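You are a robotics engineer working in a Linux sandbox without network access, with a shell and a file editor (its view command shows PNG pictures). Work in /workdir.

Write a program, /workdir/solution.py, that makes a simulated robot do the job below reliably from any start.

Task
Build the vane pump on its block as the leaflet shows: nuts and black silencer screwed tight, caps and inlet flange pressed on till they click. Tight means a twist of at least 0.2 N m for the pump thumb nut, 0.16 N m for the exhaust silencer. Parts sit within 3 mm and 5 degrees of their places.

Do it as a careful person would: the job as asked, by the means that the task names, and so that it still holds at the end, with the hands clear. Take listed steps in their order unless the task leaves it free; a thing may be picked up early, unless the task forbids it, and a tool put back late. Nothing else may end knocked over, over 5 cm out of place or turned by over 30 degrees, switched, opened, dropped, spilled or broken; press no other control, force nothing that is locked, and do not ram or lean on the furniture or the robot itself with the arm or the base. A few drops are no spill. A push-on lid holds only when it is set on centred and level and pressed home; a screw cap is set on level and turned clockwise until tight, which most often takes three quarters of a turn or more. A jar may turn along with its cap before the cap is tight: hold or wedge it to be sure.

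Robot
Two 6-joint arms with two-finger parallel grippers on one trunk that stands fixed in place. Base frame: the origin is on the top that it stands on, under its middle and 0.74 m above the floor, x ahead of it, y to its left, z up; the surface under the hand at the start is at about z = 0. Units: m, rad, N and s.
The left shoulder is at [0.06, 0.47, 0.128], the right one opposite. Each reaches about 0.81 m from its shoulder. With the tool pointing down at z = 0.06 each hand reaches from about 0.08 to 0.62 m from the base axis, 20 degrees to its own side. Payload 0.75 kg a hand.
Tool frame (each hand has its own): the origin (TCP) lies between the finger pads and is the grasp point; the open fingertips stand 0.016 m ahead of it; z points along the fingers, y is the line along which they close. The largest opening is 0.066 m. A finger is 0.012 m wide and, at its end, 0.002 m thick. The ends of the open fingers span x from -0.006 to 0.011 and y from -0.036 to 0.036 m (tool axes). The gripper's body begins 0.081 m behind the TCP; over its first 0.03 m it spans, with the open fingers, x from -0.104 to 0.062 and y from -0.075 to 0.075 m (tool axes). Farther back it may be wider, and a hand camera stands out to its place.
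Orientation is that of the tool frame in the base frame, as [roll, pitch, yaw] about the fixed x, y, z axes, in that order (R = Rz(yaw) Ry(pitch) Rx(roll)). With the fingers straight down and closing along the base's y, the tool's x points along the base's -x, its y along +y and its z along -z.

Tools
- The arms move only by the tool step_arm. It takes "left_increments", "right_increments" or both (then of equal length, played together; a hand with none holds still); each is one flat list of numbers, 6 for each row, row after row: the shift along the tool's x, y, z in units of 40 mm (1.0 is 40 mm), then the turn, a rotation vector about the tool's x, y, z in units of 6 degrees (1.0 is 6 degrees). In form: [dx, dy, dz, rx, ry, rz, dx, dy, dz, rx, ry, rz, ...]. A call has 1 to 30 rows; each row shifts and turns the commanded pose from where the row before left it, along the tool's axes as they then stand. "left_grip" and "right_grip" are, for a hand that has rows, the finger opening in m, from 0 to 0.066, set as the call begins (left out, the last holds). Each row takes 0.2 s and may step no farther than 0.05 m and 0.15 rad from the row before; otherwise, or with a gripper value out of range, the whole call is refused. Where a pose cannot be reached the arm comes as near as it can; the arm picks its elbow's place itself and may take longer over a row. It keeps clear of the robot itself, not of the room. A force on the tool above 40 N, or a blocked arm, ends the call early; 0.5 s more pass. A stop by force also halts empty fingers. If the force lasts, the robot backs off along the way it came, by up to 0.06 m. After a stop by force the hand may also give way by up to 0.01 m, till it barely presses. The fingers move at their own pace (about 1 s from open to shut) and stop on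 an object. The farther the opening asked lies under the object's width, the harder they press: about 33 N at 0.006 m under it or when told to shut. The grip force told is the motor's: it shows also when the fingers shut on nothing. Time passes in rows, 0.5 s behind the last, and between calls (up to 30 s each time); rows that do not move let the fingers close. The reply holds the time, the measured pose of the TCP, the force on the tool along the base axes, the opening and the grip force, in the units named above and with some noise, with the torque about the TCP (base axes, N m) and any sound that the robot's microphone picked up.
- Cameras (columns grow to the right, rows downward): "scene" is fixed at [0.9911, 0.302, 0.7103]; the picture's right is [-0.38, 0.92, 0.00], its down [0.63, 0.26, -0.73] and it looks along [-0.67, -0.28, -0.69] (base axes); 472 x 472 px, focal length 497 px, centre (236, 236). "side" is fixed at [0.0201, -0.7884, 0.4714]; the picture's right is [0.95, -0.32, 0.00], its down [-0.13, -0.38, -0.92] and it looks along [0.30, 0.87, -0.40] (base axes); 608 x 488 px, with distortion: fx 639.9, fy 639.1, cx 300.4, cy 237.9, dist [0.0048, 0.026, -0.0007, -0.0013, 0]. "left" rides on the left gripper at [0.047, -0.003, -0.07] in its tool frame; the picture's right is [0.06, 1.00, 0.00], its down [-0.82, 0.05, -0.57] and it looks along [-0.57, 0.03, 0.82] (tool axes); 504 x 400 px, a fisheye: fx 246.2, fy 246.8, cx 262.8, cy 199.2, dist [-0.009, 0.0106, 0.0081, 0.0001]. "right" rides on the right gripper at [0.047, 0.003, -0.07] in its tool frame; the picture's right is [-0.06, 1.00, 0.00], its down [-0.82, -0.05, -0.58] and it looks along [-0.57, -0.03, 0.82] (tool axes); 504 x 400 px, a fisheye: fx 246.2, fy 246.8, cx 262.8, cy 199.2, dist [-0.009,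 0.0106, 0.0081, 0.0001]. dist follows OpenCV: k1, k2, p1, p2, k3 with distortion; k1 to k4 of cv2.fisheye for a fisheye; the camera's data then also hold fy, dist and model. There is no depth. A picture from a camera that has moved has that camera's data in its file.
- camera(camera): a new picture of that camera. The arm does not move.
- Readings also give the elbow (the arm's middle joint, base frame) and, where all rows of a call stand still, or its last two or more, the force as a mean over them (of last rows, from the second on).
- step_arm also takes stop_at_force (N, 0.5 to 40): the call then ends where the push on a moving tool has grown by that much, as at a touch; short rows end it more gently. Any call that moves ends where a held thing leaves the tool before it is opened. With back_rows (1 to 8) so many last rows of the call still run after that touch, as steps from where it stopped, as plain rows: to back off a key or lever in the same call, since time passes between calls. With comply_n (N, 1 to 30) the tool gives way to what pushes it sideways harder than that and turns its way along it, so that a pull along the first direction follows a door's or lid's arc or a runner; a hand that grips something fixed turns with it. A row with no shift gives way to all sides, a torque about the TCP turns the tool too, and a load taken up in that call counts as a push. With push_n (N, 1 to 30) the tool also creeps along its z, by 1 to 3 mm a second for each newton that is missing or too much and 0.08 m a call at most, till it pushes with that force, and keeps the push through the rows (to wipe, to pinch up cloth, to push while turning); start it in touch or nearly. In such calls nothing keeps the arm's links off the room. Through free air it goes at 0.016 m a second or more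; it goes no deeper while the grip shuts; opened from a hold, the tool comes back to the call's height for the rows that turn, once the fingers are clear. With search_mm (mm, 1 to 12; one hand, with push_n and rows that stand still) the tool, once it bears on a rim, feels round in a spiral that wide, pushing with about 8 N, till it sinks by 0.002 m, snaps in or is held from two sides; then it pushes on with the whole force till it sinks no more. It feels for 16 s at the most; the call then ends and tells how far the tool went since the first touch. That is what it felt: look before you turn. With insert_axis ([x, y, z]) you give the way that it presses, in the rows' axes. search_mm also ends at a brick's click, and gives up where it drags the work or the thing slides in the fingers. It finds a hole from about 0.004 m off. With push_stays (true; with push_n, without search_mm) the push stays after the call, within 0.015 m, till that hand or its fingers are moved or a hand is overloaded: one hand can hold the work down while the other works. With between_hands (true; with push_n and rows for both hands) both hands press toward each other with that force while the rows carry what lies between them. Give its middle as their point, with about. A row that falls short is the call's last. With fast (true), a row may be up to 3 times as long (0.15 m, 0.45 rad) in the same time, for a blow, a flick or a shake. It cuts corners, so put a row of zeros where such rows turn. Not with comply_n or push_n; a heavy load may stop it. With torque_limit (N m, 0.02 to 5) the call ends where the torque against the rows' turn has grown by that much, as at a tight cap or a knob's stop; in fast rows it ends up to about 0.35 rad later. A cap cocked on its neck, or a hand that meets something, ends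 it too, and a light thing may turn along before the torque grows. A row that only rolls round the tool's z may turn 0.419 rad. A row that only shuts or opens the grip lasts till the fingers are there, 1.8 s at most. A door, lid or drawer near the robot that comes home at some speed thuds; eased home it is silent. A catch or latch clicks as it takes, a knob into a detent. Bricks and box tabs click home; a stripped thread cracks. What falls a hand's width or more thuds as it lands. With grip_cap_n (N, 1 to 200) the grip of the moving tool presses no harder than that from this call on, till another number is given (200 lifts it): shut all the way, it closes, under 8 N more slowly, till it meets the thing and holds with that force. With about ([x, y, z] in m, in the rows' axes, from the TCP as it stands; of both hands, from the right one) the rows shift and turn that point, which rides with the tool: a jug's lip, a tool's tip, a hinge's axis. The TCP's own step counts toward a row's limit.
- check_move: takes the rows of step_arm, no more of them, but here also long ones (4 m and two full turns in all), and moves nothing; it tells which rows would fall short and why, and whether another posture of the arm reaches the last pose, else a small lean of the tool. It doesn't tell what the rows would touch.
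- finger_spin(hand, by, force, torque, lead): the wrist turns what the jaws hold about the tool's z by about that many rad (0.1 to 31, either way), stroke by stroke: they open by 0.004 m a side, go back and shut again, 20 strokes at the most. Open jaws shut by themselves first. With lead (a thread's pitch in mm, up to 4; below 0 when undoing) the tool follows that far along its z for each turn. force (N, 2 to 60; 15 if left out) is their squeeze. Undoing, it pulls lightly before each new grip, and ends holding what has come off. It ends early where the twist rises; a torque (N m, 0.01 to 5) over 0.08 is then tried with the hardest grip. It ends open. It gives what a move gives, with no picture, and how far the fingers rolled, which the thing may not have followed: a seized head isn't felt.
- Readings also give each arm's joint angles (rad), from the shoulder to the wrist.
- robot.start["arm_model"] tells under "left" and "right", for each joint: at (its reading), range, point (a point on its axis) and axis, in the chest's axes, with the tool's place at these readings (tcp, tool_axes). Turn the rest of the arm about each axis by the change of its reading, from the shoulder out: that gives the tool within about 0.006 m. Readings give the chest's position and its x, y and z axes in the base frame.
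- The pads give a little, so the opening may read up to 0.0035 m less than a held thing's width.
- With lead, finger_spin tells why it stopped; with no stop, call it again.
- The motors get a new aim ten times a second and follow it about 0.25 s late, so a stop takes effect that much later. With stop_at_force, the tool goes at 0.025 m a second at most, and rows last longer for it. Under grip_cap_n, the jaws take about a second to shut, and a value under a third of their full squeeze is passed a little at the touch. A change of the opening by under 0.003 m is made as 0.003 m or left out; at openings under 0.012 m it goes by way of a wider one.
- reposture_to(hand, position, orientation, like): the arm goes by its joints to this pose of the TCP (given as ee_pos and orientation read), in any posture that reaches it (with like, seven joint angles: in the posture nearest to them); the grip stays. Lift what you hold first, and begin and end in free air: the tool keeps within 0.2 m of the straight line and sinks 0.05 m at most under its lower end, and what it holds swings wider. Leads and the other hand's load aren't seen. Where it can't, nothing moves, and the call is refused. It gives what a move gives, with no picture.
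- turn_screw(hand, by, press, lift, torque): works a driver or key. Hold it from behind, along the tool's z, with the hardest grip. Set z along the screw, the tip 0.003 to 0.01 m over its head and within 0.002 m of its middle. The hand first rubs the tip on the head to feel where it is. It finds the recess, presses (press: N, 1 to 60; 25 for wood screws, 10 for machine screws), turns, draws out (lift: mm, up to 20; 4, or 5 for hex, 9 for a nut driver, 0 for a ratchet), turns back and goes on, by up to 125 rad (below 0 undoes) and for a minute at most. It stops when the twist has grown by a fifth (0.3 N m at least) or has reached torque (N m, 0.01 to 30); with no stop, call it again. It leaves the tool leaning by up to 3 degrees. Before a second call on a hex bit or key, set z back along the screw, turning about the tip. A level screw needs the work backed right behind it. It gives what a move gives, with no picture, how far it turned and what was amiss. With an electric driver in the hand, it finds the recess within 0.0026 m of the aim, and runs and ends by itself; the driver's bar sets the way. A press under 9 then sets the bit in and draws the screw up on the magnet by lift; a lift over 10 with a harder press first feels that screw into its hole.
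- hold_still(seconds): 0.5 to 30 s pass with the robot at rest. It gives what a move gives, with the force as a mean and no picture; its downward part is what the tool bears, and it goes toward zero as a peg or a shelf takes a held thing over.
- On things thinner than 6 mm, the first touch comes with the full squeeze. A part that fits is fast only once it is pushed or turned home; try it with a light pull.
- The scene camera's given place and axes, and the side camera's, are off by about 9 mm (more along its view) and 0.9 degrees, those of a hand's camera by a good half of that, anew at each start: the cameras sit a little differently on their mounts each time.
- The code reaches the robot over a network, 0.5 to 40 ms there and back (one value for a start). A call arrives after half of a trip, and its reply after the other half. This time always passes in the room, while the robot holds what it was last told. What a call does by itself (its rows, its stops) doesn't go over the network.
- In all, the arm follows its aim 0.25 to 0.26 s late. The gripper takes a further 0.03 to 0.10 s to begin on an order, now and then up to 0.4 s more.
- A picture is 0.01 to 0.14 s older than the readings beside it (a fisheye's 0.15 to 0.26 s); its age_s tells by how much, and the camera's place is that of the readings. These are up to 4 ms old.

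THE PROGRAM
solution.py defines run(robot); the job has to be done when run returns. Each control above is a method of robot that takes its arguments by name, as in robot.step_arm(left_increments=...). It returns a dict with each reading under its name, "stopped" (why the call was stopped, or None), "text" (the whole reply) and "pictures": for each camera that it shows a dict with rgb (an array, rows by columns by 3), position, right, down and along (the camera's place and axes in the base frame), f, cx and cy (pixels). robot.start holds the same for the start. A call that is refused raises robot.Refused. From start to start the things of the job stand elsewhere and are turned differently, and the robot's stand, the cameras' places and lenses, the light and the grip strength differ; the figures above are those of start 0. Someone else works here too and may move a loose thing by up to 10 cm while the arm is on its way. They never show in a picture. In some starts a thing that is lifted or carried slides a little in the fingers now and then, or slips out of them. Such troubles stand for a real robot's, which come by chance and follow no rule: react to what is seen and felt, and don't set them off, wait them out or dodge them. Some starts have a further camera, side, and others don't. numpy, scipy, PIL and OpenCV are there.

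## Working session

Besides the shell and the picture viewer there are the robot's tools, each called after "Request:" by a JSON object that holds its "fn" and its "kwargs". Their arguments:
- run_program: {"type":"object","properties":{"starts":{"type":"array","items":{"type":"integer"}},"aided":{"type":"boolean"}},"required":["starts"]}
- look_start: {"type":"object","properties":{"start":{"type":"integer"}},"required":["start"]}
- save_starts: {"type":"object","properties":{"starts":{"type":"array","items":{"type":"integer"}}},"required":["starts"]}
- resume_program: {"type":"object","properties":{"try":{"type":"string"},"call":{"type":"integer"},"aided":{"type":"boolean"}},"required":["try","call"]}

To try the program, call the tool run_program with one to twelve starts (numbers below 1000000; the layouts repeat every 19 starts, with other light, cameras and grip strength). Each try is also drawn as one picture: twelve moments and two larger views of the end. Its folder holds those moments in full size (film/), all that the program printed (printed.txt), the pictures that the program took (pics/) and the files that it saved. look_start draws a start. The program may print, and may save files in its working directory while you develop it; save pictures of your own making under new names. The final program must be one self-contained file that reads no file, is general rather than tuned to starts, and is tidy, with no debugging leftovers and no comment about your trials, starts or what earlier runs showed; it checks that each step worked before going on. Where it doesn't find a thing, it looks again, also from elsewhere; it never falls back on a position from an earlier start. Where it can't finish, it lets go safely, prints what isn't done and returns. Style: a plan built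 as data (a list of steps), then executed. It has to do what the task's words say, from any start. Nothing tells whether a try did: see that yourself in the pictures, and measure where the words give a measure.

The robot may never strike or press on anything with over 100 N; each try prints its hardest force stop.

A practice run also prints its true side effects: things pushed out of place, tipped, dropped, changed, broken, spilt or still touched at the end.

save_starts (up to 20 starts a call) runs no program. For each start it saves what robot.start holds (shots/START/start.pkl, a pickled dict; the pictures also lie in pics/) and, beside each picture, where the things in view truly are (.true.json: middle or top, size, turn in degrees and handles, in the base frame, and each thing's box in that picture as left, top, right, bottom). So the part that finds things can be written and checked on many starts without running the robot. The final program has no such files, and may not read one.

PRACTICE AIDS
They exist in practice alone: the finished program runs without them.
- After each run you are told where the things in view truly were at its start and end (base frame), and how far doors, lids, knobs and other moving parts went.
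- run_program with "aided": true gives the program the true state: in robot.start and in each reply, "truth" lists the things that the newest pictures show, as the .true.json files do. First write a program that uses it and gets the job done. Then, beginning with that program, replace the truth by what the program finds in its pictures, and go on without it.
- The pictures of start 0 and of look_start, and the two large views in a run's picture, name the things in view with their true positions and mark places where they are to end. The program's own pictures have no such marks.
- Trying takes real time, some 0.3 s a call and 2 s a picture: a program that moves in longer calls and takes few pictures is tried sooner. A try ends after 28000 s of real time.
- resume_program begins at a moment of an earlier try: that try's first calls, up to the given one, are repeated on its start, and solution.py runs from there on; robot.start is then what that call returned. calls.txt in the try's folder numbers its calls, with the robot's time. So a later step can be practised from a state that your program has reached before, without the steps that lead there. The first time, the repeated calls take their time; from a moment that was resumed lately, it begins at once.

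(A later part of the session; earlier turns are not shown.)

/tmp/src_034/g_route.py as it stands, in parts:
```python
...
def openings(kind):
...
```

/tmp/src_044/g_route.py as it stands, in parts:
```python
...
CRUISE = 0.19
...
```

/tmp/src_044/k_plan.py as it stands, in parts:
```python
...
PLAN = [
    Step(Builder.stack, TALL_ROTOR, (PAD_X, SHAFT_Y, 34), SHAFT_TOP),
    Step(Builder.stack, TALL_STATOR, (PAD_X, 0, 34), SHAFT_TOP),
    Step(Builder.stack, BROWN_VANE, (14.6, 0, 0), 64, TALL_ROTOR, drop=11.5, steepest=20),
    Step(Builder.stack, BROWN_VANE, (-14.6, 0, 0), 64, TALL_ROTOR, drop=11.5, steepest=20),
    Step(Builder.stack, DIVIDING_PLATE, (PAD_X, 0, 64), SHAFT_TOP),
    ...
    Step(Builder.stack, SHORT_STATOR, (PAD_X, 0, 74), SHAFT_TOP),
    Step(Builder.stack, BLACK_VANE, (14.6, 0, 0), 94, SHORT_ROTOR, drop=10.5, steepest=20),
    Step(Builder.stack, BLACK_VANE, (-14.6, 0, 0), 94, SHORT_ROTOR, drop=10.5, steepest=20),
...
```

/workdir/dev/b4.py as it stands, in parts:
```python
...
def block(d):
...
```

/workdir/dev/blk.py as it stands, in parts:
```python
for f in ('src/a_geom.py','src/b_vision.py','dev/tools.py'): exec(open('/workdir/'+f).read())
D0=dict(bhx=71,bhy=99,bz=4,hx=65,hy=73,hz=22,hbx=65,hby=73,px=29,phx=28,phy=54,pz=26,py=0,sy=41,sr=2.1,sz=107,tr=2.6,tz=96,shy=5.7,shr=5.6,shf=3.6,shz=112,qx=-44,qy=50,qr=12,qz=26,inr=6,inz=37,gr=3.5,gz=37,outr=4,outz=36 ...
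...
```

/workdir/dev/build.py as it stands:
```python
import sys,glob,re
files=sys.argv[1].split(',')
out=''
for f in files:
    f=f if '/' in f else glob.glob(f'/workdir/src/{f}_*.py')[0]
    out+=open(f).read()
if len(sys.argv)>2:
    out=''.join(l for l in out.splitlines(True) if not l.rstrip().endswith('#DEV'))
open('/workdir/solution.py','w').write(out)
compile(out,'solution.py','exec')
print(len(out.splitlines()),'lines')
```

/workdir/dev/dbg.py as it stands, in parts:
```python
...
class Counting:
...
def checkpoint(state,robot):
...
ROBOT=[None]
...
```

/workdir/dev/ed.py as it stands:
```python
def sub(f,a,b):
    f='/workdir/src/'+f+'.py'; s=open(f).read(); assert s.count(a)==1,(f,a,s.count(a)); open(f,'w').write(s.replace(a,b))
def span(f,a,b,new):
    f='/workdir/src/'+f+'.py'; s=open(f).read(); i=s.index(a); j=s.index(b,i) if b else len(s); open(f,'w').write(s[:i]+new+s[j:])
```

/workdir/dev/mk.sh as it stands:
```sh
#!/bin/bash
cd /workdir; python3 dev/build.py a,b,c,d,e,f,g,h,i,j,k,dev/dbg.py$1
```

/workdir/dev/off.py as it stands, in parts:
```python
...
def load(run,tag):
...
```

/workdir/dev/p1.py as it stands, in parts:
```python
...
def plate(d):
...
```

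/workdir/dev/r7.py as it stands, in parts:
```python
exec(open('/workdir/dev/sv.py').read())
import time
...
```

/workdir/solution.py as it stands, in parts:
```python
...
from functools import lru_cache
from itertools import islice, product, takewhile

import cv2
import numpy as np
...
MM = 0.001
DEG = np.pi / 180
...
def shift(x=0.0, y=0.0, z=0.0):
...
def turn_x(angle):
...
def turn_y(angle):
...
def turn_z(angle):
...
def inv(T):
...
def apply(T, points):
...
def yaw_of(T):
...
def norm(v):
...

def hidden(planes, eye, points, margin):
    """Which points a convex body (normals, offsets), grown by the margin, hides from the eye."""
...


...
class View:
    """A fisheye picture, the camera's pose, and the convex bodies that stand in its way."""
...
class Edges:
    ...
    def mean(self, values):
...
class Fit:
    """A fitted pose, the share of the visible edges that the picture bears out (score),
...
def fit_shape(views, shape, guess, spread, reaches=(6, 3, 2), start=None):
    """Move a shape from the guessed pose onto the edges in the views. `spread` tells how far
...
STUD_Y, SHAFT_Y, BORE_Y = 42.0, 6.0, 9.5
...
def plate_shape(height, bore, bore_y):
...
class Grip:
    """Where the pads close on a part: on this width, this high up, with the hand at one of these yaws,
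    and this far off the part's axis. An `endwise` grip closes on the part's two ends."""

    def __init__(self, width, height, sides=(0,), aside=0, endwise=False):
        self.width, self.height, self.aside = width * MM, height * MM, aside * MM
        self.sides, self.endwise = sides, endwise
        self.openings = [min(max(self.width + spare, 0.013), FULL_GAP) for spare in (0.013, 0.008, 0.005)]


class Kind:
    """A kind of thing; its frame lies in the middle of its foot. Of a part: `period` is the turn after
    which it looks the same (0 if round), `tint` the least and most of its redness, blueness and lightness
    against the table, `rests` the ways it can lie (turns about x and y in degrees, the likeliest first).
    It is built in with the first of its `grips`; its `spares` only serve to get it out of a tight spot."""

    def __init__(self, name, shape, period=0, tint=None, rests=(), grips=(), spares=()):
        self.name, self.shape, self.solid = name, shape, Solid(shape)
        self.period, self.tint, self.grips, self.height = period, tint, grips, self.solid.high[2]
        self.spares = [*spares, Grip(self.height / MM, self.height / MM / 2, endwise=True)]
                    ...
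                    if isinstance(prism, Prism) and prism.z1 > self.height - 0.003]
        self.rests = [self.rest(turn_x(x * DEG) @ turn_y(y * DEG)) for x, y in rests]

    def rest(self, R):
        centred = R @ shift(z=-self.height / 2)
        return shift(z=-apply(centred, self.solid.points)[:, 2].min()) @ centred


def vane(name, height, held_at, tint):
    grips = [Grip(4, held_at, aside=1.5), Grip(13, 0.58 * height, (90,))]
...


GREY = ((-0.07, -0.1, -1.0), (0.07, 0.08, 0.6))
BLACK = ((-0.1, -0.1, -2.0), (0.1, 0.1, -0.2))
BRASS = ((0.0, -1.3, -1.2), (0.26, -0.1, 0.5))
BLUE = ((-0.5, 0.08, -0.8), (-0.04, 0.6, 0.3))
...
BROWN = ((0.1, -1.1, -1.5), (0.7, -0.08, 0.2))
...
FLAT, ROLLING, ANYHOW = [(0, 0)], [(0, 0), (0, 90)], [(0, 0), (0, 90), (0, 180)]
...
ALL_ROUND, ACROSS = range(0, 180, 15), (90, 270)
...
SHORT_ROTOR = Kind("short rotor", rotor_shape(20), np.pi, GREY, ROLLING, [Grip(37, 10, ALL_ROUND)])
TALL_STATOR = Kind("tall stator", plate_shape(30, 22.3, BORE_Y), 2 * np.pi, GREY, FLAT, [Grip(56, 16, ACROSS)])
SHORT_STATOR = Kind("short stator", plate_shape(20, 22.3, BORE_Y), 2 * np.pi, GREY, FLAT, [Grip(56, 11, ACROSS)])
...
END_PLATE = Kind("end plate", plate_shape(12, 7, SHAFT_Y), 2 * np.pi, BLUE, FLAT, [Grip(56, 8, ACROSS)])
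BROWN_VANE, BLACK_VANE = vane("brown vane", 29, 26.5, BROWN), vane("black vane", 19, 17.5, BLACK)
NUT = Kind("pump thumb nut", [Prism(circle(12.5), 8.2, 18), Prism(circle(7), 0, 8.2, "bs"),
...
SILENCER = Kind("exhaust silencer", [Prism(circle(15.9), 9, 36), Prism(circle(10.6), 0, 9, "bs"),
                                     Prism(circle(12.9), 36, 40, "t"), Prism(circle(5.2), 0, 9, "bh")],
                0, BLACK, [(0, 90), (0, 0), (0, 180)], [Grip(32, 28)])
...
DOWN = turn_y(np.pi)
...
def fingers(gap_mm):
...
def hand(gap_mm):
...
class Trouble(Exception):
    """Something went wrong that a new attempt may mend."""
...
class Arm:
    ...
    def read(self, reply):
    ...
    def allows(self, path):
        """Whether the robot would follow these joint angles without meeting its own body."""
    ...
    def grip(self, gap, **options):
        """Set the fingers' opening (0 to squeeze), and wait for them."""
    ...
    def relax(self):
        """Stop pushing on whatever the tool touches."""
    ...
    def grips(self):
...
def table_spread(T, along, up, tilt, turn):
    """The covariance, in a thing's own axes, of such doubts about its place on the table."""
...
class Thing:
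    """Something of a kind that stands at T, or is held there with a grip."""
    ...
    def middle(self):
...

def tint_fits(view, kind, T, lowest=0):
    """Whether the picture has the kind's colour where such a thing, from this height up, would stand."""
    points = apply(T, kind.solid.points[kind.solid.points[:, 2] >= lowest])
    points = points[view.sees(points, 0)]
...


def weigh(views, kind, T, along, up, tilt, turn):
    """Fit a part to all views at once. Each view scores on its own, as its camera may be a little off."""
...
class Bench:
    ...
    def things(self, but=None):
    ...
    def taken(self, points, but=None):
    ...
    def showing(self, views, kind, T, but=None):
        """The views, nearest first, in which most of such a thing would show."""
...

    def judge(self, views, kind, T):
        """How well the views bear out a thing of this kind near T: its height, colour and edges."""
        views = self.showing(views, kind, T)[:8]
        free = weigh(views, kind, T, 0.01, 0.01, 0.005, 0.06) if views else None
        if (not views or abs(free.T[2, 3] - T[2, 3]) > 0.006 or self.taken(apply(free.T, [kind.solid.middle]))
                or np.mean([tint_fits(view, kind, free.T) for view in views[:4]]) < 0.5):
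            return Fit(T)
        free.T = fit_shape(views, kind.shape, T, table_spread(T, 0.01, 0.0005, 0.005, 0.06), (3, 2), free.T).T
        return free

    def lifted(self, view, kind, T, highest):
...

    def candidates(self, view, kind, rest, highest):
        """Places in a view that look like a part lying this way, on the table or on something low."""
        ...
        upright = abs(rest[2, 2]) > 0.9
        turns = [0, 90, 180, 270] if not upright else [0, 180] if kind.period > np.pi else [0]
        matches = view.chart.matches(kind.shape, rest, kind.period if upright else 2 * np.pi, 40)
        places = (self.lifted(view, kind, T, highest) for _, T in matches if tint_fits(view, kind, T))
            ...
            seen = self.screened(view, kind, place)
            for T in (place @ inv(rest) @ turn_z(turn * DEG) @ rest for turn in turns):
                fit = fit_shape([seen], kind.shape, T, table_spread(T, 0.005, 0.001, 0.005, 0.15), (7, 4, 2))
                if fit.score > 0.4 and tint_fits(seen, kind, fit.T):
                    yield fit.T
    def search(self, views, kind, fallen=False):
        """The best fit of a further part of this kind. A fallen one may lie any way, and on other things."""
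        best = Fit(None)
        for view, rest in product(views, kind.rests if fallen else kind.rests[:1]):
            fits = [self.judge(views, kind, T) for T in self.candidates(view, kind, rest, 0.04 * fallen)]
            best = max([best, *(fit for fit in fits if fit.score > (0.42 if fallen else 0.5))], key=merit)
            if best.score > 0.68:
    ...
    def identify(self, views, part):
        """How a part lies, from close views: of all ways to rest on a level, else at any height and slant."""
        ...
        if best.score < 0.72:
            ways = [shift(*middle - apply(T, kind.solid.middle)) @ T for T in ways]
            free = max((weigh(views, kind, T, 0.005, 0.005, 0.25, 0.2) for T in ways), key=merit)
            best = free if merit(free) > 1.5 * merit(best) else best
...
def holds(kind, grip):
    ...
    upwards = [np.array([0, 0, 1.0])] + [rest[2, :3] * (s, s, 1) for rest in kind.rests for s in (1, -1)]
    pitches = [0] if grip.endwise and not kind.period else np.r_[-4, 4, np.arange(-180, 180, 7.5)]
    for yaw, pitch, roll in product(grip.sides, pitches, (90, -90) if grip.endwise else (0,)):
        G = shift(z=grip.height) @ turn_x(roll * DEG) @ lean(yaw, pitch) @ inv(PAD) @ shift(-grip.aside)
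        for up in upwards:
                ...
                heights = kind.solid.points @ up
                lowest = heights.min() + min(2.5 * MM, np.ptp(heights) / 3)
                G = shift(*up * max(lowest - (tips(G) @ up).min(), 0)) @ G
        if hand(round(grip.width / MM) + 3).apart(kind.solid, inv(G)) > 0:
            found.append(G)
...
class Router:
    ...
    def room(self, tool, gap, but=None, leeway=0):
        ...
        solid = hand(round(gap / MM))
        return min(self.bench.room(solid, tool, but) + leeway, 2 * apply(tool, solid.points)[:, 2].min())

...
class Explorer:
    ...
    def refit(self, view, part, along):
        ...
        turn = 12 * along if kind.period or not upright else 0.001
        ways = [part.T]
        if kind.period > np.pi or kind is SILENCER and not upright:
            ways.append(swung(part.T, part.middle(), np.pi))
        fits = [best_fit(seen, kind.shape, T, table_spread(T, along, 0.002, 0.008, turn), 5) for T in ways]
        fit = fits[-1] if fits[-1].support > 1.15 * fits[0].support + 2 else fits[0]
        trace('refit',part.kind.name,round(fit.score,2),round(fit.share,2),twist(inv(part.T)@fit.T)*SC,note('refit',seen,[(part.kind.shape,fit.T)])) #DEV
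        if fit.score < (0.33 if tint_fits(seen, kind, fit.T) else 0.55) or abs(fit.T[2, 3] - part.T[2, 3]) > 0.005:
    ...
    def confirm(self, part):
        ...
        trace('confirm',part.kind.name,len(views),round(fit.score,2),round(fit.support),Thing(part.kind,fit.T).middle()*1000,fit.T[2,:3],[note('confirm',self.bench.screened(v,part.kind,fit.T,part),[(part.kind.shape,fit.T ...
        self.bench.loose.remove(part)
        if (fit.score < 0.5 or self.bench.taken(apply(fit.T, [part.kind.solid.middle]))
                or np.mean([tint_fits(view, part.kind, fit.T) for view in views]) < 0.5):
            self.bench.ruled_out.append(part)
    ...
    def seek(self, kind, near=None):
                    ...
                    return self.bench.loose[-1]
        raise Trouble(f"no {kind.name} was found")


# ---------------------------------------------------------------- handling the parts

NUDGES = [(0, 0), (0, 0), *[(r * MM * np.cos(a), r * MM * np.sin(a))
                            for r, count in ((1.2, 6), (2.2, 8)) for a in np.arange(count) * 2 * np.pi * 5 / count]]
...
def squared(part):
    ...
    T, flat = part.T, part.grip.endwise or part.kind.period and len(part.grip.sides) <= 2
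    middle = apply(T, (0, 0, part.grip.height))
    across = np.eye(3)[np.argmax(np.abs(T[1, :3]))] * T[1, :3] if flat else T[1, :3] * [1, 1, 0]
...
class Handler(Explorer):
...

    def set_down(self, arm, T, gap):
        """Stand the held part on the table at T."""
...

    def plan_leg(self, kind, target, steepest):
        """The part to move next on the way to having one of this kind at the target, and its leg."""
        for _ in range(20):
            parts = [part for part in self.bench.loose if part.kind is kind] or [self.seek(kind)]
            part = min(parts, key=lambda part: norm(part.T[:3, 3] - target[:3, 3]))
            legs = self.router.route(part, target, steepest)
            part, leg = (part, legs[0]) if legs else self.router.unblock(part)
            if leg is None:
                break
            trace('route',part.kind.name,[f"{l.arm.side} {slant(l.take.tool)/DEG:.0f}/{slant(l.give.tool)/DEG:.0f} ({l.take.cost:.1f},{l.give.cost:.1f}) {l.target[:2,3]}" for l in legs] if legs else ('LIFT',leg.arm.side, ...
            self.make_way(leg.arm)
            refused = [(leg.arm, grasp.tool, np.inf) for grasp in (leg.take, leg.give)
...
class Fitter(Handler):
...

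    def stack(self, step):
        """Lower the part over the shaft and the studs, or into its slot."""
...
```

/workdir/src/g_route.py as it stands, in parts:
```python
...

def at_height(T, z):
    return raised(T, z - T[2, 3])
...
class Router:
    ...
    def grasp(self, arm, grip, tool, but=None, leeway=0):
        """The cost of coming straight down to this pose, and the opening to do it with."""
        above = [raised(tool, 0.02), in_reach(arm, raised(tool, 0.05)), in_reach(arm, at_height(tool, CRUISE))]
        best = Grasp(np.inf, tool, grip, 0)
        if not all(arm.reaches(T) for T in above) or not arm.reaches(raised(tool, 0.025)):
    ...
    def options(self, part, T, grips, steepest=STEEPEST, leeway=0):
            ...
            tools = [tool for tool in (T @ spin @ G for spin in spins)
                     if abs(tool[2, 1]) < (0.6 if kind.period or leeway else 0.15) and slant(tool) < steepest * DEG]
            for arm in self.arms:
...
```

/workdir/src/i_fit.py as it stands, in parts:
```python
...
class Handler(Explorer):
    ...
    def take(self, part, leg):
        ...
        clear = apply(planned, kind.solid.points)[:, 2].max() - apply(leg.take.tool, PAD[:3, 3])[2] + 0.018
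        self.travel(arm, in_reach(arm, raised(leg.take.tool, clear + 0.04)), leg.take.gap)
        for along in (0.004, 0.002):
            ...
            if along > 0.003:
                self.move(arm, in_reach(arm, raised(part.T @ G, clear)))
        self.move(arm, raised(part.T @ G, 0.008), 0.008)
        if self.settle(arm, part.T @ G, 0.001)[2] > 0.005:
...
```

View /workdir/v/a.png

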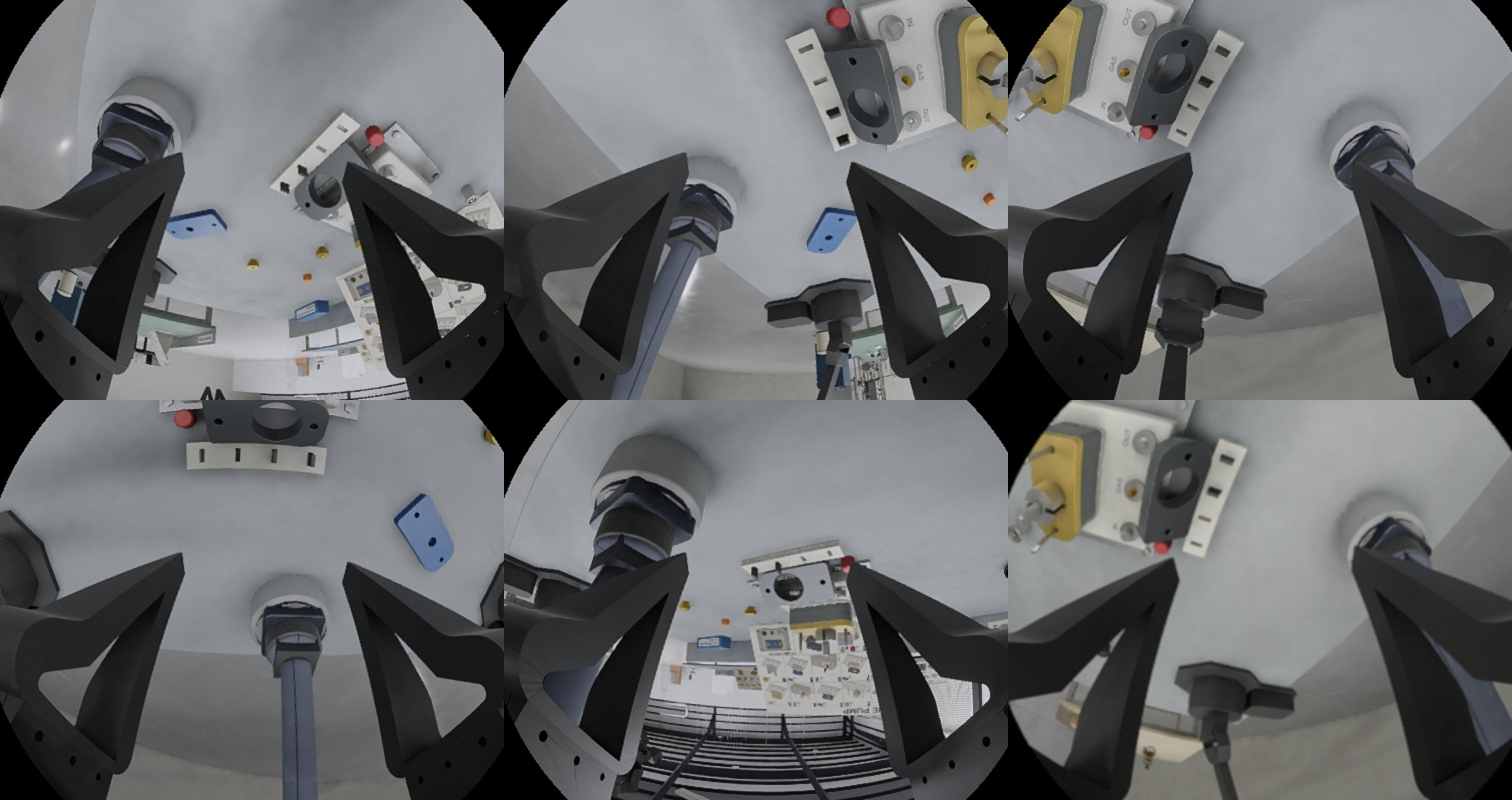

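```bash
cd /workdir; ls runs/044_start310/pics/*.png | tail -52 | xargs -n1 basename | sed 's/.png//' | tr '\n' ' '; tail -12 runs/044_start310/calls.txt | awk '{printf "%s:%s:%s ",$1,$2,substr($4,1,5)}'; python3 - <<'EOF'
import cv2,numpy as np,glob,os
fs=sorted(glob.glob('/workdir/runs/044_start310/pics/*.png'),key=lambda f:int(os.path.basename(f).split('_')[0]))
ims=[]
for f in [fs[-34],fs[-20],fs[-1]]:
    im=cv2.imread(f); cv2.putText(im,os.path.basename(f),(3,14),0,0.5,(0,0,255),1); ims.append(im)
cv2.imwrite('/workdir/v/a.png',np.hstack(ims))
EOF
```

```text
652_right 654_right 661_right 663_right 670_right 672_right 677_right 679_right 685_right 687_right 693_right 695_right 705_right 707_right 711_right 718_right 732_left 734_left 741_left 746_left 750_left 759_left 761_left 765_left 767_left 771_left 773_left 777_left 779_left 783_left 785_left 789_left 791_left 796_left 798_left 803_left 805_left 809_left 811_left 816_left 818_left 823_left 825_left 829_left 831_left 837_left 839_left 843_left 846_left 851_left 853_left 857_left 796:1414.9:step_ 797:1415.0:camer 798:1417.9:step_ 799:1417.9:camer 800:1420.6:step_ 801:1422.3:step_ 802:1423.6:step_ 803:1423.6:camer 804:1426.3:step_ 805:1428.2:step_ 806:1436.3:step_ 807:1440.2:step_ 
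```

View /workdir/v/a.png

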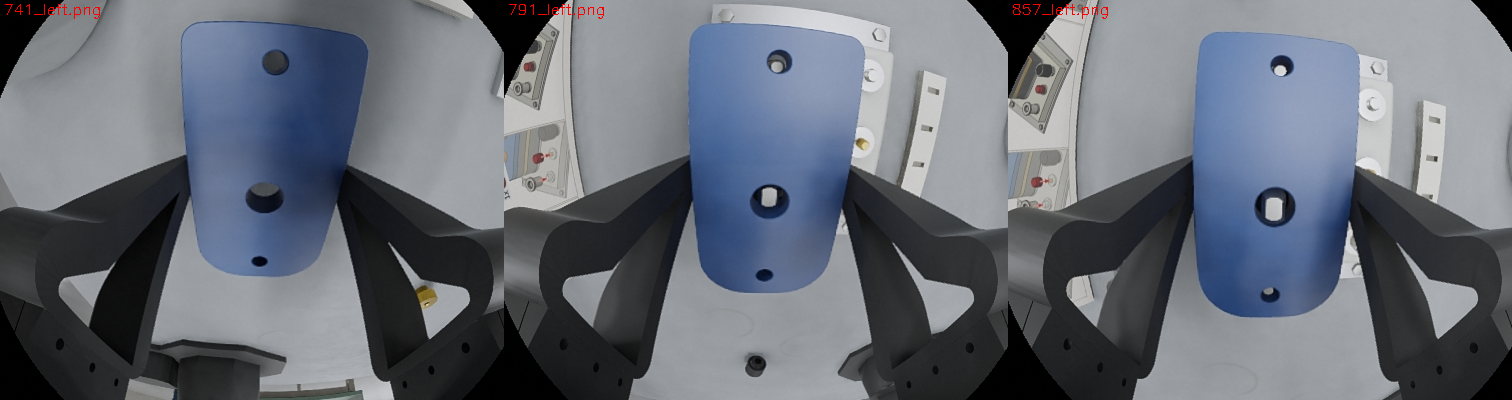

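```bash
cd /workdir; cat > /tmp/e2.py <<'EOF'
import sys; sys.path.insert(0,'/workdir/dev')
from ed import *
# --- vanes: pinch test
span('i_fit','    def stack(self, step):',None,'''    def wedged(self, arm, gap):
        """Let the held vane drop home, and shut the fingers again: if they find it still there, it is held anew."""
        arm.relax()
        T = arm.part()
        arm.grip(gap)
        self.move(arm, raised(arm.tool(), 0.0025))
        arm.grip(0)
        arm.held.T = inv(arm.tool()) @ T
        trace('pinch',round(arm.gap*1000,1),true_yaws()) #DEV
        return arm.grips()

    def slot(self, step):
        """Lower a vane into its slot, and again if it wedges there."""
        if not self.on_place(step):
            leg, place = self.fetch(step)
            for _ in range(3):
                self.straighten(leg.arm, self.insert(leg.arm, step, place), place)
                if not self.wedged(leg.arm, leg.give.gap):
                    break
            else:
                raise Trouble(f"the {step.kind.name} wedges in its slot")
            self.release(leg, step)
        self.accept(step)

    def stack(self, step):
        """Lower the part over the shaft and the studs."""
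        if not self.on_place(step):
            leg, place = self.fetch(step)
            self.insert(leg.arm, step, place)
            self.release(leg, step)
        self.accept(step)
''')
s=open('/workdir/src/k_plan.py').read().replace('Builder.stack, BROWN','Builder.slot, BROWN').replace('Builder.stack, BLACK','Builder.slot, BLACK'); open('/workdir/src/k_plan.py','w').write(s)
# --- setting down
span('i_fit','    def set_down(self','    def plan_leg(','''    def standing(self, arm, T):
        """The tool's pose that stands the held part at T, or as near above it as the fingertips allow."""
        tool = T @ inv(arm.held.T)
        return raised(tool, max(0.0015 - lowest(hand(round(arm.held.grip.openings[0] / MM)), tool), 0))

    def set_down(self, arm, T, gap):
        """Stand the held part on the table at T."""
        self.travel(arm, in_reach(arm, raised(self.standing(arm, T), 0.02)))
        self.see_held(arm, self.look(arm))
        self.move(arm, raised(self.standing(arm, T), 0.006))
        self.move(arm, raised(self.standing(arm, T), -0.003), 0.003, relax=False)
        part = self.let_go(arm, gap)
        part.T = shift(*(part.T - T)[:2, 3]) @ T
        self.bench.loose.append(part)

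    def shelve(self, arm):
        """Set the held part on a free spot of the table, away from where it is now: in a way that it
        can rest, else just as it hangs in the fingers."""
        part = Thing(arm.held.kind, arm.part())
        self.rise(arm)
        turns = range(0, 360, round(part.kind.period / DEG) or 20)
        for rests in (part.kind.rests, [part.kind.rest(DOWN @ shift(*-arm.held.T[:3, 3]) @ arm.held.T)]):
            spots = [T @ turn_z(yaw * DEG) for T in self.router.stops(part, rests) for yaw in turns
                     if norm((T - part.T)[:2, 3]) > 0.1]
            tools = [(T, self.standing(arm, T)) for T in spots if slant(T @ inv(arm.held.T)) < 65 * DEG]
            ways = sorted(((strain(arm, tool) + 8 * tool[2, 1] ** 2, T, tool) for T, tool in tools), key=itemgetter(0))
            ways = [(cost, T, self.router.grasp(arm, arm.held.grip, tool)) for cost, T, tool in ways[:40]]
            for cost, T, grasp in sorted(ways, key=lambda way: way[0] + way[2].cost):
                if cost + grasp.cost < np.inf and arm.allows(self.way(arm, grasp.tool)):
                    return self.set_down(arm, T, grasp.gap)
        raise Trouble(f"there is no room to set the {part.kind.name} down")

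''')
sub('a_geom','from itertools import islice, product, takewhile\n','from itertools import islice, product, takewhile\nfrom operator import itemgetter\n')
sub('b_vision','def hidden(planes','''def lowest(solid, T):
    return apply(T, solid.points)[:, 2].min()


def hidden(planes''')
sub('g_route','2 * apply(tool, solid.points)[:, 2].min())','2 * lowest(solid, tool))')
sub('c_parts','shift(z=-apply(centred, self.solid.points)[:, 2].min()) @ centred','shift(z=-lowest(self.solid, centred)) @ centred')
sub('g_route','''                lowest = heights.min() + min(2.5 * MM, np.ptp(heights) / 3)
                G = shift(*up * max(lowest - (tips(G) @ up).min(), 0)) @ G
''','''                floor = heights.min() + min(2.5 * MM, np.ptp(heights) / 3)
                G = shift(*up * max(floor - (tips(G) @ up).min(), 0)) @ G
''')
sub('f_bench','''def tint_fits(view, kind, T, lowest=0):''','''def tint_fits(view, kind, T, height=0):''')
sub('f_bench','kind.solid.points[:, 2] >= lowest]','kind.solid.points[:, 2] >= height]')
# --- planning
sub('i_fit','''        for _ in range(20):
            parts = [part for part in self.bench.loose if part.kind is kind] or [self.seek(kind)]
''','''        for _ in range(20):
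            parts = [part for part in self.bench.loose if part.kind is kind] or [self.seek(kind)]
            for part in self.bench.loose:
                part.T = raised(part.T, max(-lowest(part.kind.solid, part.T), 0))
''')
sub('i_fit','''            if leg is None:
                break
''','''            if leg is None:
                self.seek_again(part)
                break
''')
sub('i_fit','''                self.bench.loose.remove(part)
                self.seek(kind, planned[:3, 3])
''','''                self.seek_again(part)
''')
sub('h_work','''        raise Trouble(f"no {kind.name} was found")
''','''        raise Trouble(f"no {kind.name} was found")

    def seek_again(self, part):
        self.bench.loose.remove(part)
        self.seek(part.kind, part.middle())
''')
# --- leaning plates
sub('c_parts','''    and this far off the part's axis. An `endwise` grip closes on the part's two ends."""

    def __init__(self, width, height, sides=(0,), aside=0, endwise=False):
        self.width, self.height, self.aside = width * MM, height * MM, aside * MM
        self.sides, self.endwise = sides, endwise
''','''    and this far `aside` of the point `at`. An `endwise` grip closes on the part's two ends, and
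    a `hooked` one has a finger in the part's bore."""

    def __init__(self, width, height, sides=(0,), aside=0, at=(0, 0), endwise=False, hooked=False):
        self.width, self.aside, self.middle = width * MM, aside * MM, np.r_[at, height] * MM
        self.sides, self.endwise, self.hooked = sides, endwise, hooked
''')
sub('i_fit','middle = apply(T, (0, 0, part.grip.height))','middle = apply(T, part.grip.middle)')
sub('g_route','''    pitches = [0] if grip.endwise and not kind.period else np.r_[-4, 4, np.arange(-180, 180, 7.5)]
''','''    pitches = [0] if grip.endwise and not kind.period else np.r_[-4, 4, np.arange(-180, 180, 7.5)]
    pitches = [pitch for pitch in pitches if abs(pitch) < 35 or not grip.hooked]
''')
sub('g_route','G = shift(z=grip.height) @','G = shift(*grip.middle) @')
sub('g_route','if hand(round(grip.width / MM) + 3).apart','if grip.hooked or hand(round(grip.width / MM) + 3).apart')
sub('c_parts','''    against the table, `rests` the ways it can lie (turns about x and y in degrees, the likeliest first).
    It is built in with the first of its `grips`; its `spares` only serve to get it out of a tight spot."""

    def __init__(self, name, shape, period=0, tint=None, rests=(), grips=(), spares=()):
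''','''    against the table, `rests` the ways it can lie (turns about x and y in degrees, the likeliest first)
    and `leans` the ways it may lean on other things. It is built in with the first of its `grips`;
    its `spares` only serve to get it out of a tight spot."""

    def __init__(self, name, shape, period=0, tint=None, rests=(), grips=(), spares=(), leans=()):
''')
sub('c_parts','''        self.rests = [self.rest(turn_x(x * DEG) @ turn_y(y * DEG)) for x, y in rests]
''','''        self.rests, self.leans = ([self.rest(turn_x(x * DEG) @ turn_y(y * DEG)) for x, y in turns]
                                  for turns in (rests, leans))
''')
sub('c_parts','''def vane(name''','''def plate(name, height, held_at, bore, bore_y, tint):
    spares = [Grip(56, height, ACROSS, at=(0, y)) for y in (0, 22, -22)]
    if bore > 15:
        spares += [Grip(28.5 - bore, height - 3, ACROSS, at=(side * (28 + bore) / 2, bore_y), hooked=True)
                   for side in (1, -1)]
    leans = [(0, 25), (0, -25), (15, 0), (-15, 0), (0, 55), (0, -55), (0, 90)]
    return Kind(name, plate_shape(height, bore, bore_y), 2 * np.pi, tint, FLAT, [Grip(56, held_at, ACROSS)], spares, leans)


def vane(name''')
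span('c_parts','TALL_STATOR = ','BROWN_VANE, BLACK','''TALL_STATOR = plate("tall stator", 30, 16, 22.3, BORE_Y, GREY)
SHORT_STATOR = plate("short stator", 20, 11, 22.3, BORE_Y, GREY)
DIVIDING_PLATE = plate("dividing plate", 10, 7.5, 7, SHAFT_Y, BRASS)
END_PLATE = plate("end plate", 12, 8, 7, SHAFT_Y, BLUE)
''')
sub('f_bench','''    def judge(self, views, kind, T):
        """How well the views bear out a thing of this kind near T: its height, colour and edges."""
        views = self.showing(views, kind, T)[:8]
        free = weigh(views, kind, T, 0.01, 0.01, 0.005, 0.06) if views else None
        if (not views or abs(free.T[2, 3] - T[2, 3]) > 0.006 or self.taken(apply(free.T, [kind.solid.middle]))
                or np.mean([tint_fits(view, kind, free.T) for view in views[:4]]) < 0.5):
            return Fit(T)
        free.T = fit_shape(views, kind.shape, T, table_spread(T, 0.01, 0.0005, 0.005, 0.06), (3, 2), free.T).T
        return free
''','''    def judge(self, views, kind, T, leaning):
        """How well the views bear out a thing of this kind near T: its height, colour and edges."""
        views = self.showing(views, kind, T)[:8]
        free = weigh(views, kind, T, 0.01, 0.01, 0.2 if leaning else 0.005, 0.06) if views else None
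        if (not views or abs(free.T[2, 3] - T[2, 3]) > (0.02 if leaning else 0.006)
                or self.taken(apply(free.T, [kind.solid.middle]))
                or np.mean([tint_fits(view, kind, free.T) for view in views[:4]]) < 0.5):
            return Fit(T)
        if not leaning:
            free.T = fit_shape(views, kind.shape, T, table_spread(T, 0.01, 0.0005, 0.005, 0.06), (3, 2), free.T).T
        return free
''')
sub('f_bench','def candidates(self, view, kind, rest, highest):','def candidates(self, view, kind, rest, highest, leaning):')
sub('f_bench','''        turns = [0, 90, 180, 270] if not upright else [0, 180] if kind.period > np.pi else [0]
''','''        turns = [0, 180] if kind.period > np.pi else [0] if upright else [0, 90, 180, 270]
        doubts = (0.005, 0.005, 0.2, 0.15) if leaning else (0.005, 0.001, 0.005, 0.15)
''')
sub('f_bench','''            for T in (place @ inv(rest) @ turn_z(turn * DEG) @ rest for turn in turns):
                fit = fit_shape([seen], kind.shape, T, table_spread(T, 0.005, 0.001, 0.005, 0.15), (7, 4, 2))
''','''            for turn in (turn_z(turn * DEG) for turn in turns):
                T = place @ (turn if leaning else inv(rest) @ turn @ rest)
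                fit = fit_shape([seen], kind.shape, T, table_spread(T, *doubts), (7, 4, 2))
''')
sub('f_bench','''        for view, rest in product(views, kind.rests if fallen else kind.rests[:1]):
            fits = [self.judge(views, kind, T) for T in self.candidates(view, kind, rest, 0.04 * fallen)]
''','''        ways = [(rest, False) for rest in kind.rests] + [(rest, True) for rest in kind.leans]
        for view, (rest, leaning) in product(views, ways if fallen else ways[:1]):
            fits = [self.judge(views, kind, T, leaning)
                    for T in self.candidates(view, kind, rest, 0.04 * fallen, leaning)]
''')
sub('f_bench','''            ways = [shift(*middle - apply(T, kind.solid.middle)) @ T for T in ways]
''','''            ways = [shift(*middle - apply(T, kind.solid.middle)) @ T for T in ways] + [part.T, part.T @ turn_z(np.pi)]
''')
sub('h_work','''        ways = [part.T]
        if kind.period > np.pi or kind is SILENCER and not upright:
            ways.append(swung(part.T, part.middle(), np.pi))
''','''        ways = [part.T]
        if kind.period > np.pi:
            ways.append(part.T @ turn_z(np.pi))
        elif kind is SILENCER and not upright:
            ways.append(swung(part.T, part.middle(), np.pi))
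''')
EOF
python3 /tmp/e2.py; grep -n "grip.height\|\.height\b" src/*.py | cut -c1-140; dev/mk.sh
cat > dev/r9.py <<'EOF'
import sys,time,pickle,glob,json
src=open('/workdir/solution.py').read(); exec(src)
def trace(*a): print(*a)
class R0: start=None; Refused=Exception
F=restore(R0(),'045_start310',315); b=F.bench; R=F.router
b.loose=[p for p in b.loose if p.kind is not SHORT_STATOR]
def view(run,n):
    rgb,T,screens,_=pickle.load(open(f'/workdir/runs/{run}/o/{n:03d}.pkl','rb'))
    j=json.load(open(f'/workdir/runs/{run}/pics/000_left.json')); j['rgb']=rgb
    v=View(j,T); v.screens=screens; return v
for ns in ((80,81),(82,83,80,81),(84,85,82,83,80,81)):
    vs=[view('045_start310',n) for n in ns]; t=time.time()
    fit=b.search(vs,SHORT_STATOR,True)
    print(ns,round(fit.score,2),fit.score and (Thing(SHORT_STATOR,fit.T).middle()*1000,fit.T[2,:3],yaw_of(fit.T)/DEG),round(time.time()-t))
p=Thing(SHORT_STATOR,fit.T); b.loose.append(p)
f=b.identify([vs[i] for i in (1,2,5)],p); print(f.score,Thing(SHORT_STATOR,f.T).middle()*1000,f.T[2,:3]); p.T=f.T
s=PLAN[6]; print(R.route(p,raised(b.block.T@s.place,s.drop),s.steepest))
q,l=R.unblock(p); print(q.kind.name,l and (l.arm.side,l.take.cost,l.take.grip.__dict__,l.take.gap,slant(l.take.tool)/DEG))
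EOF
python3 dev/r9.py
```

```text
src/c_parts.py:58:        self.period, self.tint, self.grips, self.height = period, tint, grips, self.solid.high[2]
src/c_parts.py:59:        self.spares = [*spares, Grip(self.height / MM, self.height / MM / 2, endwise=True)]
src/c_parts.py:61:                    if isinstance(prism, Prism) and prism.z1 > self.height - 0.003]
src/c_parts.py:66:        centred = R @ shift(z=-self.height / 2)
src/i_fit.py:245:        level = part.T[2, 3] + (part.kind.height + 0.004 if sunk else 0.004)
src/i_fit.py:251:        to_own = adjoint(shift(z=part.kind.height / 2))
src/i_fit.py:260:        top = apply(seat, (0, 0, kind.height))
src/i_fit.py:272:            trace('inspect',step.kind.name,round(fit.score,2),round(fit.share,2),round(fit.support),twist(inv(seat)@fit.T)*
src/i_fit.py:273:            if sunk and fit.share > 0.55 and tint_fits(view, kind, fit.T, kind.height - MM):
src/j_fasten.py:109:        tool = tips_on(apply(end, (0, 0, step.kind.height)), tool)
2205 lines
(80, 81) 0.82 (array([222.92,  43.61,  26.14]), array([-0.7 , -0.  ,  0.72]), np.float64(-178.929486748057)) 2
(82, 83, 80, 81) 0.81 (array([222.34,  43.94,  26.56]), array([-0.7 , -0.  ,  0.71]), np.float64(-179.1061213810554)) 9
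(84, 85, 82, 83, 80, 81) 0.73 (array([222.33,  43.75,  25.89]), array([-0.71,  0.  ,  0.7 ]), np.float64(-179.2623273813794)) 26
0.7792683718976242 [222.38  43.83  25.56] [-0.71 -0.    0.7 ]
None
short stator None
```

```bash
cd /workdir; cat > /tmp/e3.py <<'EOF'
import sys; sys.path.insert(0,'/workdir/dev')
from ed import *
sub('g_route','def at_height(T, z):','''def backed(tool, by):
    """The tool drawn up and back, but not along the line on which its fingers close."""
    return shift(*by * unit((0, 0, 1) - tool[2, 1] * tool[:3, 1])) @ tool


def at_height(T, z):''')
sub('g_route','''        """The cost of coming straight down to this pose, and the opening to do it with."""
        above = [raised(tool, 0.02), in_reach(arm, raised(tool, 0.05)), in_reach(arm, at_height(tool, CRUISE))]
''','''        """The cost of coming down to this pose, and the opening to do it with."""
        back = backed(tool, 0.05)
        above = [backed(tool, 0.02), in_reach(arm, back), in_reach(arm, at_height(back, CRUISE))]
''')
sub('g_route','(0.6 if kind.period or leeway else 0.15)','(0.75 if kind.period or leeway else 0.15)')
sub('i_fit','in_reach(arm, raised(leg.take.tool, clear + 0.04))','in_reach(arm, raised(backed(leg.take.tool, clear), 0.04))')
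sub('i_fit','in_reach(arm, raised(part.T @ G, clear))','in_reach(arm, backed(part.T @ G, clear))')
sub('i_fit','self.move(arm, raised(part.T @ G, 0.008), 0.008)','self.move(arm, backed(part.T @ G, 0.008), 0.008)')
EOF
python3 /tmp/e3.py; dev/mk.sh; sed -i 's/^for ns in .*/for ns in ((84,85,82,83,80,81),):/' dev/r9.py; python3 dev/r9.py
```

```text
2211 lines
(84, 85, 82, 83, 80, 81) 0.73 (array([222.33,  43.75,  25.89]), array([-0.71,  0.  ,  0.7 ]), np.float64(-179.2623273813794)) 26
0.7792683718976242 [222.38  43.83  25.56] [-0.71 -0.    0.7 ]
None
short stator ('right', np.float64(4.987766904764561), {'width': 0.0062, 'aside': 0.0, 'middle': array([-0.03,  0.01,  0.02]), 'sides': (90, 270), 'endwise': False, 'hooked': True, 'openings': [0.0192, 0.0142, 0.013]}, 0.0192, np.float64(47.15028282442761))
```

```bash
cd /workdir; cat > dev/z5.py <<'EOF'

def run(robot):
    robot=ROBOT[0]=Counting(robot)
    F=restore(robot,'045_start310',315); robot.n=332
    for arm in F.arms: arm.read(robot.start); arm.restart(); arm.grip(FULL_GAP)
    p=[p for p in F.bench.loose if p.kind is SHORT_STATOR][0]
    F.seek_again(p)
    try:
        for step in PLAN[6:10]:
            checkpoint(F,robot); trace('=====',step); F.carry_out(step)
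    except Trouble as t: print(t)
    F.finish()
EOF
dev/mk.sh ,dev/z5.py
```

```text
2223 lines
```

Request:
{"fn": "resume_program", "kwargs": {"try": "045_start310", "call": 332, "aided": true}}

```text
start 310: the program ran to its end; ended at 1142 s after 230 calls; force stops 0; side effects: none; picture: runs/046_start310/film.png
truly, at the start (base frame, m): tall rotor middle [0.505, 0.303, 0.015], turned -35.0 degrees; tall stator middle [0.163, 0.299, 0.015], turned 162.0 degrees; dividing plate middle [0.329, 0.271, 0.005], turned -113.0 degrees; short rotor middle [0.298, -0.132, 0.01], turned 119.0 degrees; short stator middle [0.113, 0.038, 0.01], turned 106.0 degrees; end plate middle [0.123, -0.175, 0.006], turned 51.0 degrees; brown vane middle [0.19, 0.104, 0.019], turned -90.0 degrees; brown vane middle [0.19, 0.068, 0.019], turned -90.0 degrees; black vane middle [0.19, 0.032, 0.014], turned -90.0 degrees; black vane middle [0.19, -0.004, 0.014], turned -90.0 degrees; pump thumb nut middle [0.37, -0.121, 0.009], turned 90.0 degrees; pump thumb nut middle [0.282, -0.241, 0.009], turned -122.0 degrees; shaft cap middle [0.441, -0.245, 0.009], turned -29.0 degrees; inlet flange middle [0.472, 0.167, 0.015], turned -124.0 degrees; ballast cap middle [0.228, 0.099, 0.009], turned 38.0 degrees; exhaust silencer middle [0.334, 0.424, 0.016], turned -99.0 degrees
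truly, at the end (base frame, m): tall rotor middle [0.34, 0.056, 0.049], turned 91.0 degrees; tall stator middle [0.341, 0.05, 0.049], turned -90.0 degrees; dividing plate middle [0.34, 0.051, 0.069], turned -90.0 degrees; short rotor middle [0.34, 0.056, 0.084], turned 85.0 degrees; short stator middle [0.339, 0.05, 0.084], turned -90.0 degrees; end plate middle [0.34, 0.05, 0.1], turned -90.0 degrees; brown vane middle [0.325, 0.056, 0.049], turned 91.0 degrees; brown vane middle [0.354, 0.056, 0.049], turned -89.0 degrees; black vane middle [0.354, 0.055, 0.084], turned -91.0 degrees; black vane middle [0.325, 0.057, 0.084], turned 87.0 degrees; pump thumb nut middle [0.37, -0.121, 0.009], turned 90.0 degrees; pump thumb nut middle [0.282, -0.241, 0.009], turned -122.0 degrees; shaft cap middle [0.441, -0.245, 0.009], turned -29.0 degrees; inlet flange middle [0.472, 0.167, 0.015], turned -124.0 degrees; ballast cap middle [0.23, 0.121, 0.009], turned 43.0 degrees; exhaust silencer middle [0.334, 0.424, 0.016], turned -99.0 degrees
```

```bash
cd /workdir; grep -v "lower\|block\|settle" runs/046_start310/trace.txt | cut -c1-170 | head -70
```

```text
[343] seek short stator 2 0.81 [222.28  43.8   27.13] [1, 2]
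[352] confirm short stator 3 0.76 235 [221.94  43.92  26.32] [-0.7   0.01  0.71] [3, 4, 5]
[352] CHECKPOINT
[352] ===== stack the short stator
[352] route short stator ('LIFT', 'right', 47, (4.9), 0.0062, 0.0192)
[358] refit short stator 0.77 0.52 [-0.47  0.71 -0.48 -0.23 -0.19 -0.06] 6
[360] refit short stator 0.78 0.67 [ 0.65  0.36 -1.24  0.34 -0.29 -0.09] 7
[367] held 6.6 39.1 0.77 0.63 [-0.36  1.65 -0.07  0.56 -0.6  -1.07] 8
[372] held 6.6 34.0 0.65 0.64 [ 0.07  0.35  0.36 -0.26 -0.22  0.45] 9
[378] route short stator ['right 15/15 (0.1,0.5) [0.33 0.05]']
[382] refit short stator 0.62 1.0 [-0.36 -0.11  0.59  0.37 -0.05  0.8 ] 10
[384] refit short stator 0.05 1.0 [-1.47  1.39 -0.14 -0.02 -0.02  0.07] 11
[390] seek short stator 2 0.67 [ 111.47 -276.9    10.76] [12, 13]
[401] confirm short stator 3 0.71 222 [ 112.33 -277.61    9.17] [0. 0. 1.] [14, 15, 16]
[401] MOVED
[401] route short stator ['right 15/15 (0.1,0.5) [0.33 0.05]']
[407] refit short stator 0.73 1.0 [ 0.8  -0.01  0.78  0.73 -0.04 -0.01] 17
[409] refit short stator 0.76 1.0 [-0.14 -0.23 -0.41  0.23 -0.05  0.07] 18
[414] held 55.4 45.8 0.6 0.94 [-0.44  0.62  0.38 -0.03 -0.34  0.06] 19
[417] held 55.4 48.6 0.64 0.94 [-0.77 -0.07  4.29  0.05  2.2   0.04] 20
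[421] held 55.4 48.5 0.64 0.94 [-0.05 -0.01 -0.03 -0.    0.07  0.02] 22
[433] held 55.4 47.8 0.8 0.74 [ 0.13 -0.01  0.19  0.01  0.34 -0.03] 24
[433] INSERTED [ 0.17  0.64  0.13  0.26 -0.05  0.27]
[438] inspect short stator 0.77 0.79 49 [ 0.31  0.46  0.37  0.31 -0.01  0.23] [38.2 38.4 37.9 38.  38.2  2.   1.7  1.3  1.3  1.6] True 27
[438] rotor 0.93 [28.98  5.83 75.12 -0.01 -0.   -3.34] [('tall ro', 91.0, 0), ('short r', 87.0, 0), ('brown v', 91.0, 0), ('brown v', -89.0, 0)]
[438] CHECKPOINT
[438] ===== slot the black vane
[438] route black vane ['left 0/0 (0.2,0.8) [0.35 0.06]']
[445] refit black vane 0.75 0.64 [ 0.52  0.11 -0.31  0.01  0.02 -0.42] 28
[447] refit black vane 0.78 0.64 [ 0.56 -0.57 -0.29  0.04  0.04 -0.16] 29
[453] held 2.7 10.9 0.73 0.83 [-0.05 -0.33  0.01  0.07  0.95 -0.46] 30
[455] held 2.7 9.2 0.62 0.81 [ 0.28 -0.16  0.12 -0.05  0.07  0.18] 31
[459] held 2.7 4.4 0.63 0.37 [-0.03 -0.16  1.92 -0.02 -0.02 -0.02] 33
[468] held 2.7 2.0 0.68 0.16 [-0.06  0.05 -0.03 -0.   -0.    0.02] 35
[468] INSERTED [ 0.38  1.62 -4.9   0.2  -0.15 -0.18]
[468] aside 0.58 [('tall ro', 91.0, 0), ('short r', 90.0, 0), ('brown v', 91.0, 0), ('brown v', -89.0, 0), ('black v', -94.0, 2)]
[469] drawn -0.29 -0.52
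[473] pinch 0.0 [('tall ro', 91.0, 0), ('short r', 89.0, 0), ('brown v', 91.0, 0), ('brown v', -89.0, 0), ('black v', -91.0, 0)]
[478] inspect black vane 0.72 0.59 4 [-0.05  0.15 -0.01 -0.01 -0.   -0.17] [2.6] True 38
[478] rotor 0.96 [28.89  5.76 74.4  -0.   -0.01 -0.83] [('tall ro', 91.0, 0), ('short r', 89.0, 0), ('brown v', 91.0, 0), ('brown v', -89.0, 0), ('black v', -91.0, 0)]
[478] CHECKPOINT
[478] ===== slot the black vane
[478] route black vane ['left 0/0 (0.2,0.7) [0.32 0.06]']
[482] refit black vane 0.67 0.64 [ 0.23 -0.44  0.06  0.01  0.02 -1.17] 39
[484] refit black vane 0.69 0.64 [ 0.39 -0.28 -0.17  0.02  0.03 -0.55] 40
[491] held 2.7 10.2 0.71 0.83 [ 1.85  0.66  1.82 -0.07 -2.96 -0.35] 41
[495] held 2.7 11.8 0.78 0.83 [ 0.49 -0.16 -0.6   0.07  9.22 -0.04] 42
[499] held 2.7 7.4 0.74 0.55 [-0.06  0.06 -0.06 -0.12 -0.   -0.06] 44
[508] held 2.7 1.0 0.96 0.05 [-0.11  0.06 -0.07  0.11 -0.    0.18] 46
[508] INSERTED [-2.34 -0.91 -2.46  0.3  -0.22  0.19]
[508] aside 0.84 [('tall ro', 91.0, 0), ('short r', 88.0, 0), ('brown v', 91.0, 0), ('brown v', -89.0, 0), ('black v', -91.0, 0), ('black v', 89.0, 8)]
[509] drawn -0.42 0.83
[510] drawn -0.42 1.03
[511] drawn -0.42 0.82
[512] drawn -0.42 0.78
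[516] pinch 0.0 [('tall ro', 91.0, 0), ('short r', 87.0, 0), ('brown v', 91.0, 0), ('brown v', -89.0, 0), ('black v', -91.0, 0), ('black v', 87.0, 0)]
[521] inspect black vane 0.88 0.38 3 [-0.01  1.15 -0.28 -0.04 -0.   -0.44] [2.3] True 49
[524] inspect black vane 0.6 1.0 5 [-0.25  1.03  0.24 -0.04 -0.01 -0.26] [2.9] True 51
[524] rotor 0.89 [29.89  6.48 75.19 -0.03  0.02 -3.8 ] [('tall ro', 91.0, 0), ('short r', 85.0, 0), ('brown v', 91.0, 0), ('brown v', -89.0, 0), ('black v', -91.0, 0), ('
[524] CHECKPOINT
[524] ===== stack the end plate
[524] route end plate ['right 15/15 (0.3,1.2) [0.33 0.05]']
[530] refit end plate 0.82 1.0 [-0.15 -0.5   0.4   0.27 -0.02  0.08] 52
[532] refit end plate 0.83 1.0 [ 0.56 -0.3  -0.71  0.14 -0.1  -0.22] 53
[538] held 55.4 55.0 0.85 1.0 [-0.1   0.36 -0.06 -0.   -0.01  0.01] 54
[541] held 55.4 55.0 0.86 0.98 [-0.83 -0.09  5.55 -0.01  1.95 -0.02] 55
[545] held 55.4 54.8 0.86 0.98 [-0.01  0.02  0.01  0.07  0.04  0.  ] 57
[555] held 55.4 45.3 0.84 0.83 [-0.11 -0.02 -0.45  0.06 -0.1   0.02] 59
[555] INSERTED [ 0.32  0.44  0.03  0.1  -0.12  0.3 ]
[560] inspect end plate 0.92 0.85 51 [ 0.38  0.24  0.08  0.06  0.01 -0.12] [47.  47.1 46.3 44.5  4.1  2.7] True 62
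```

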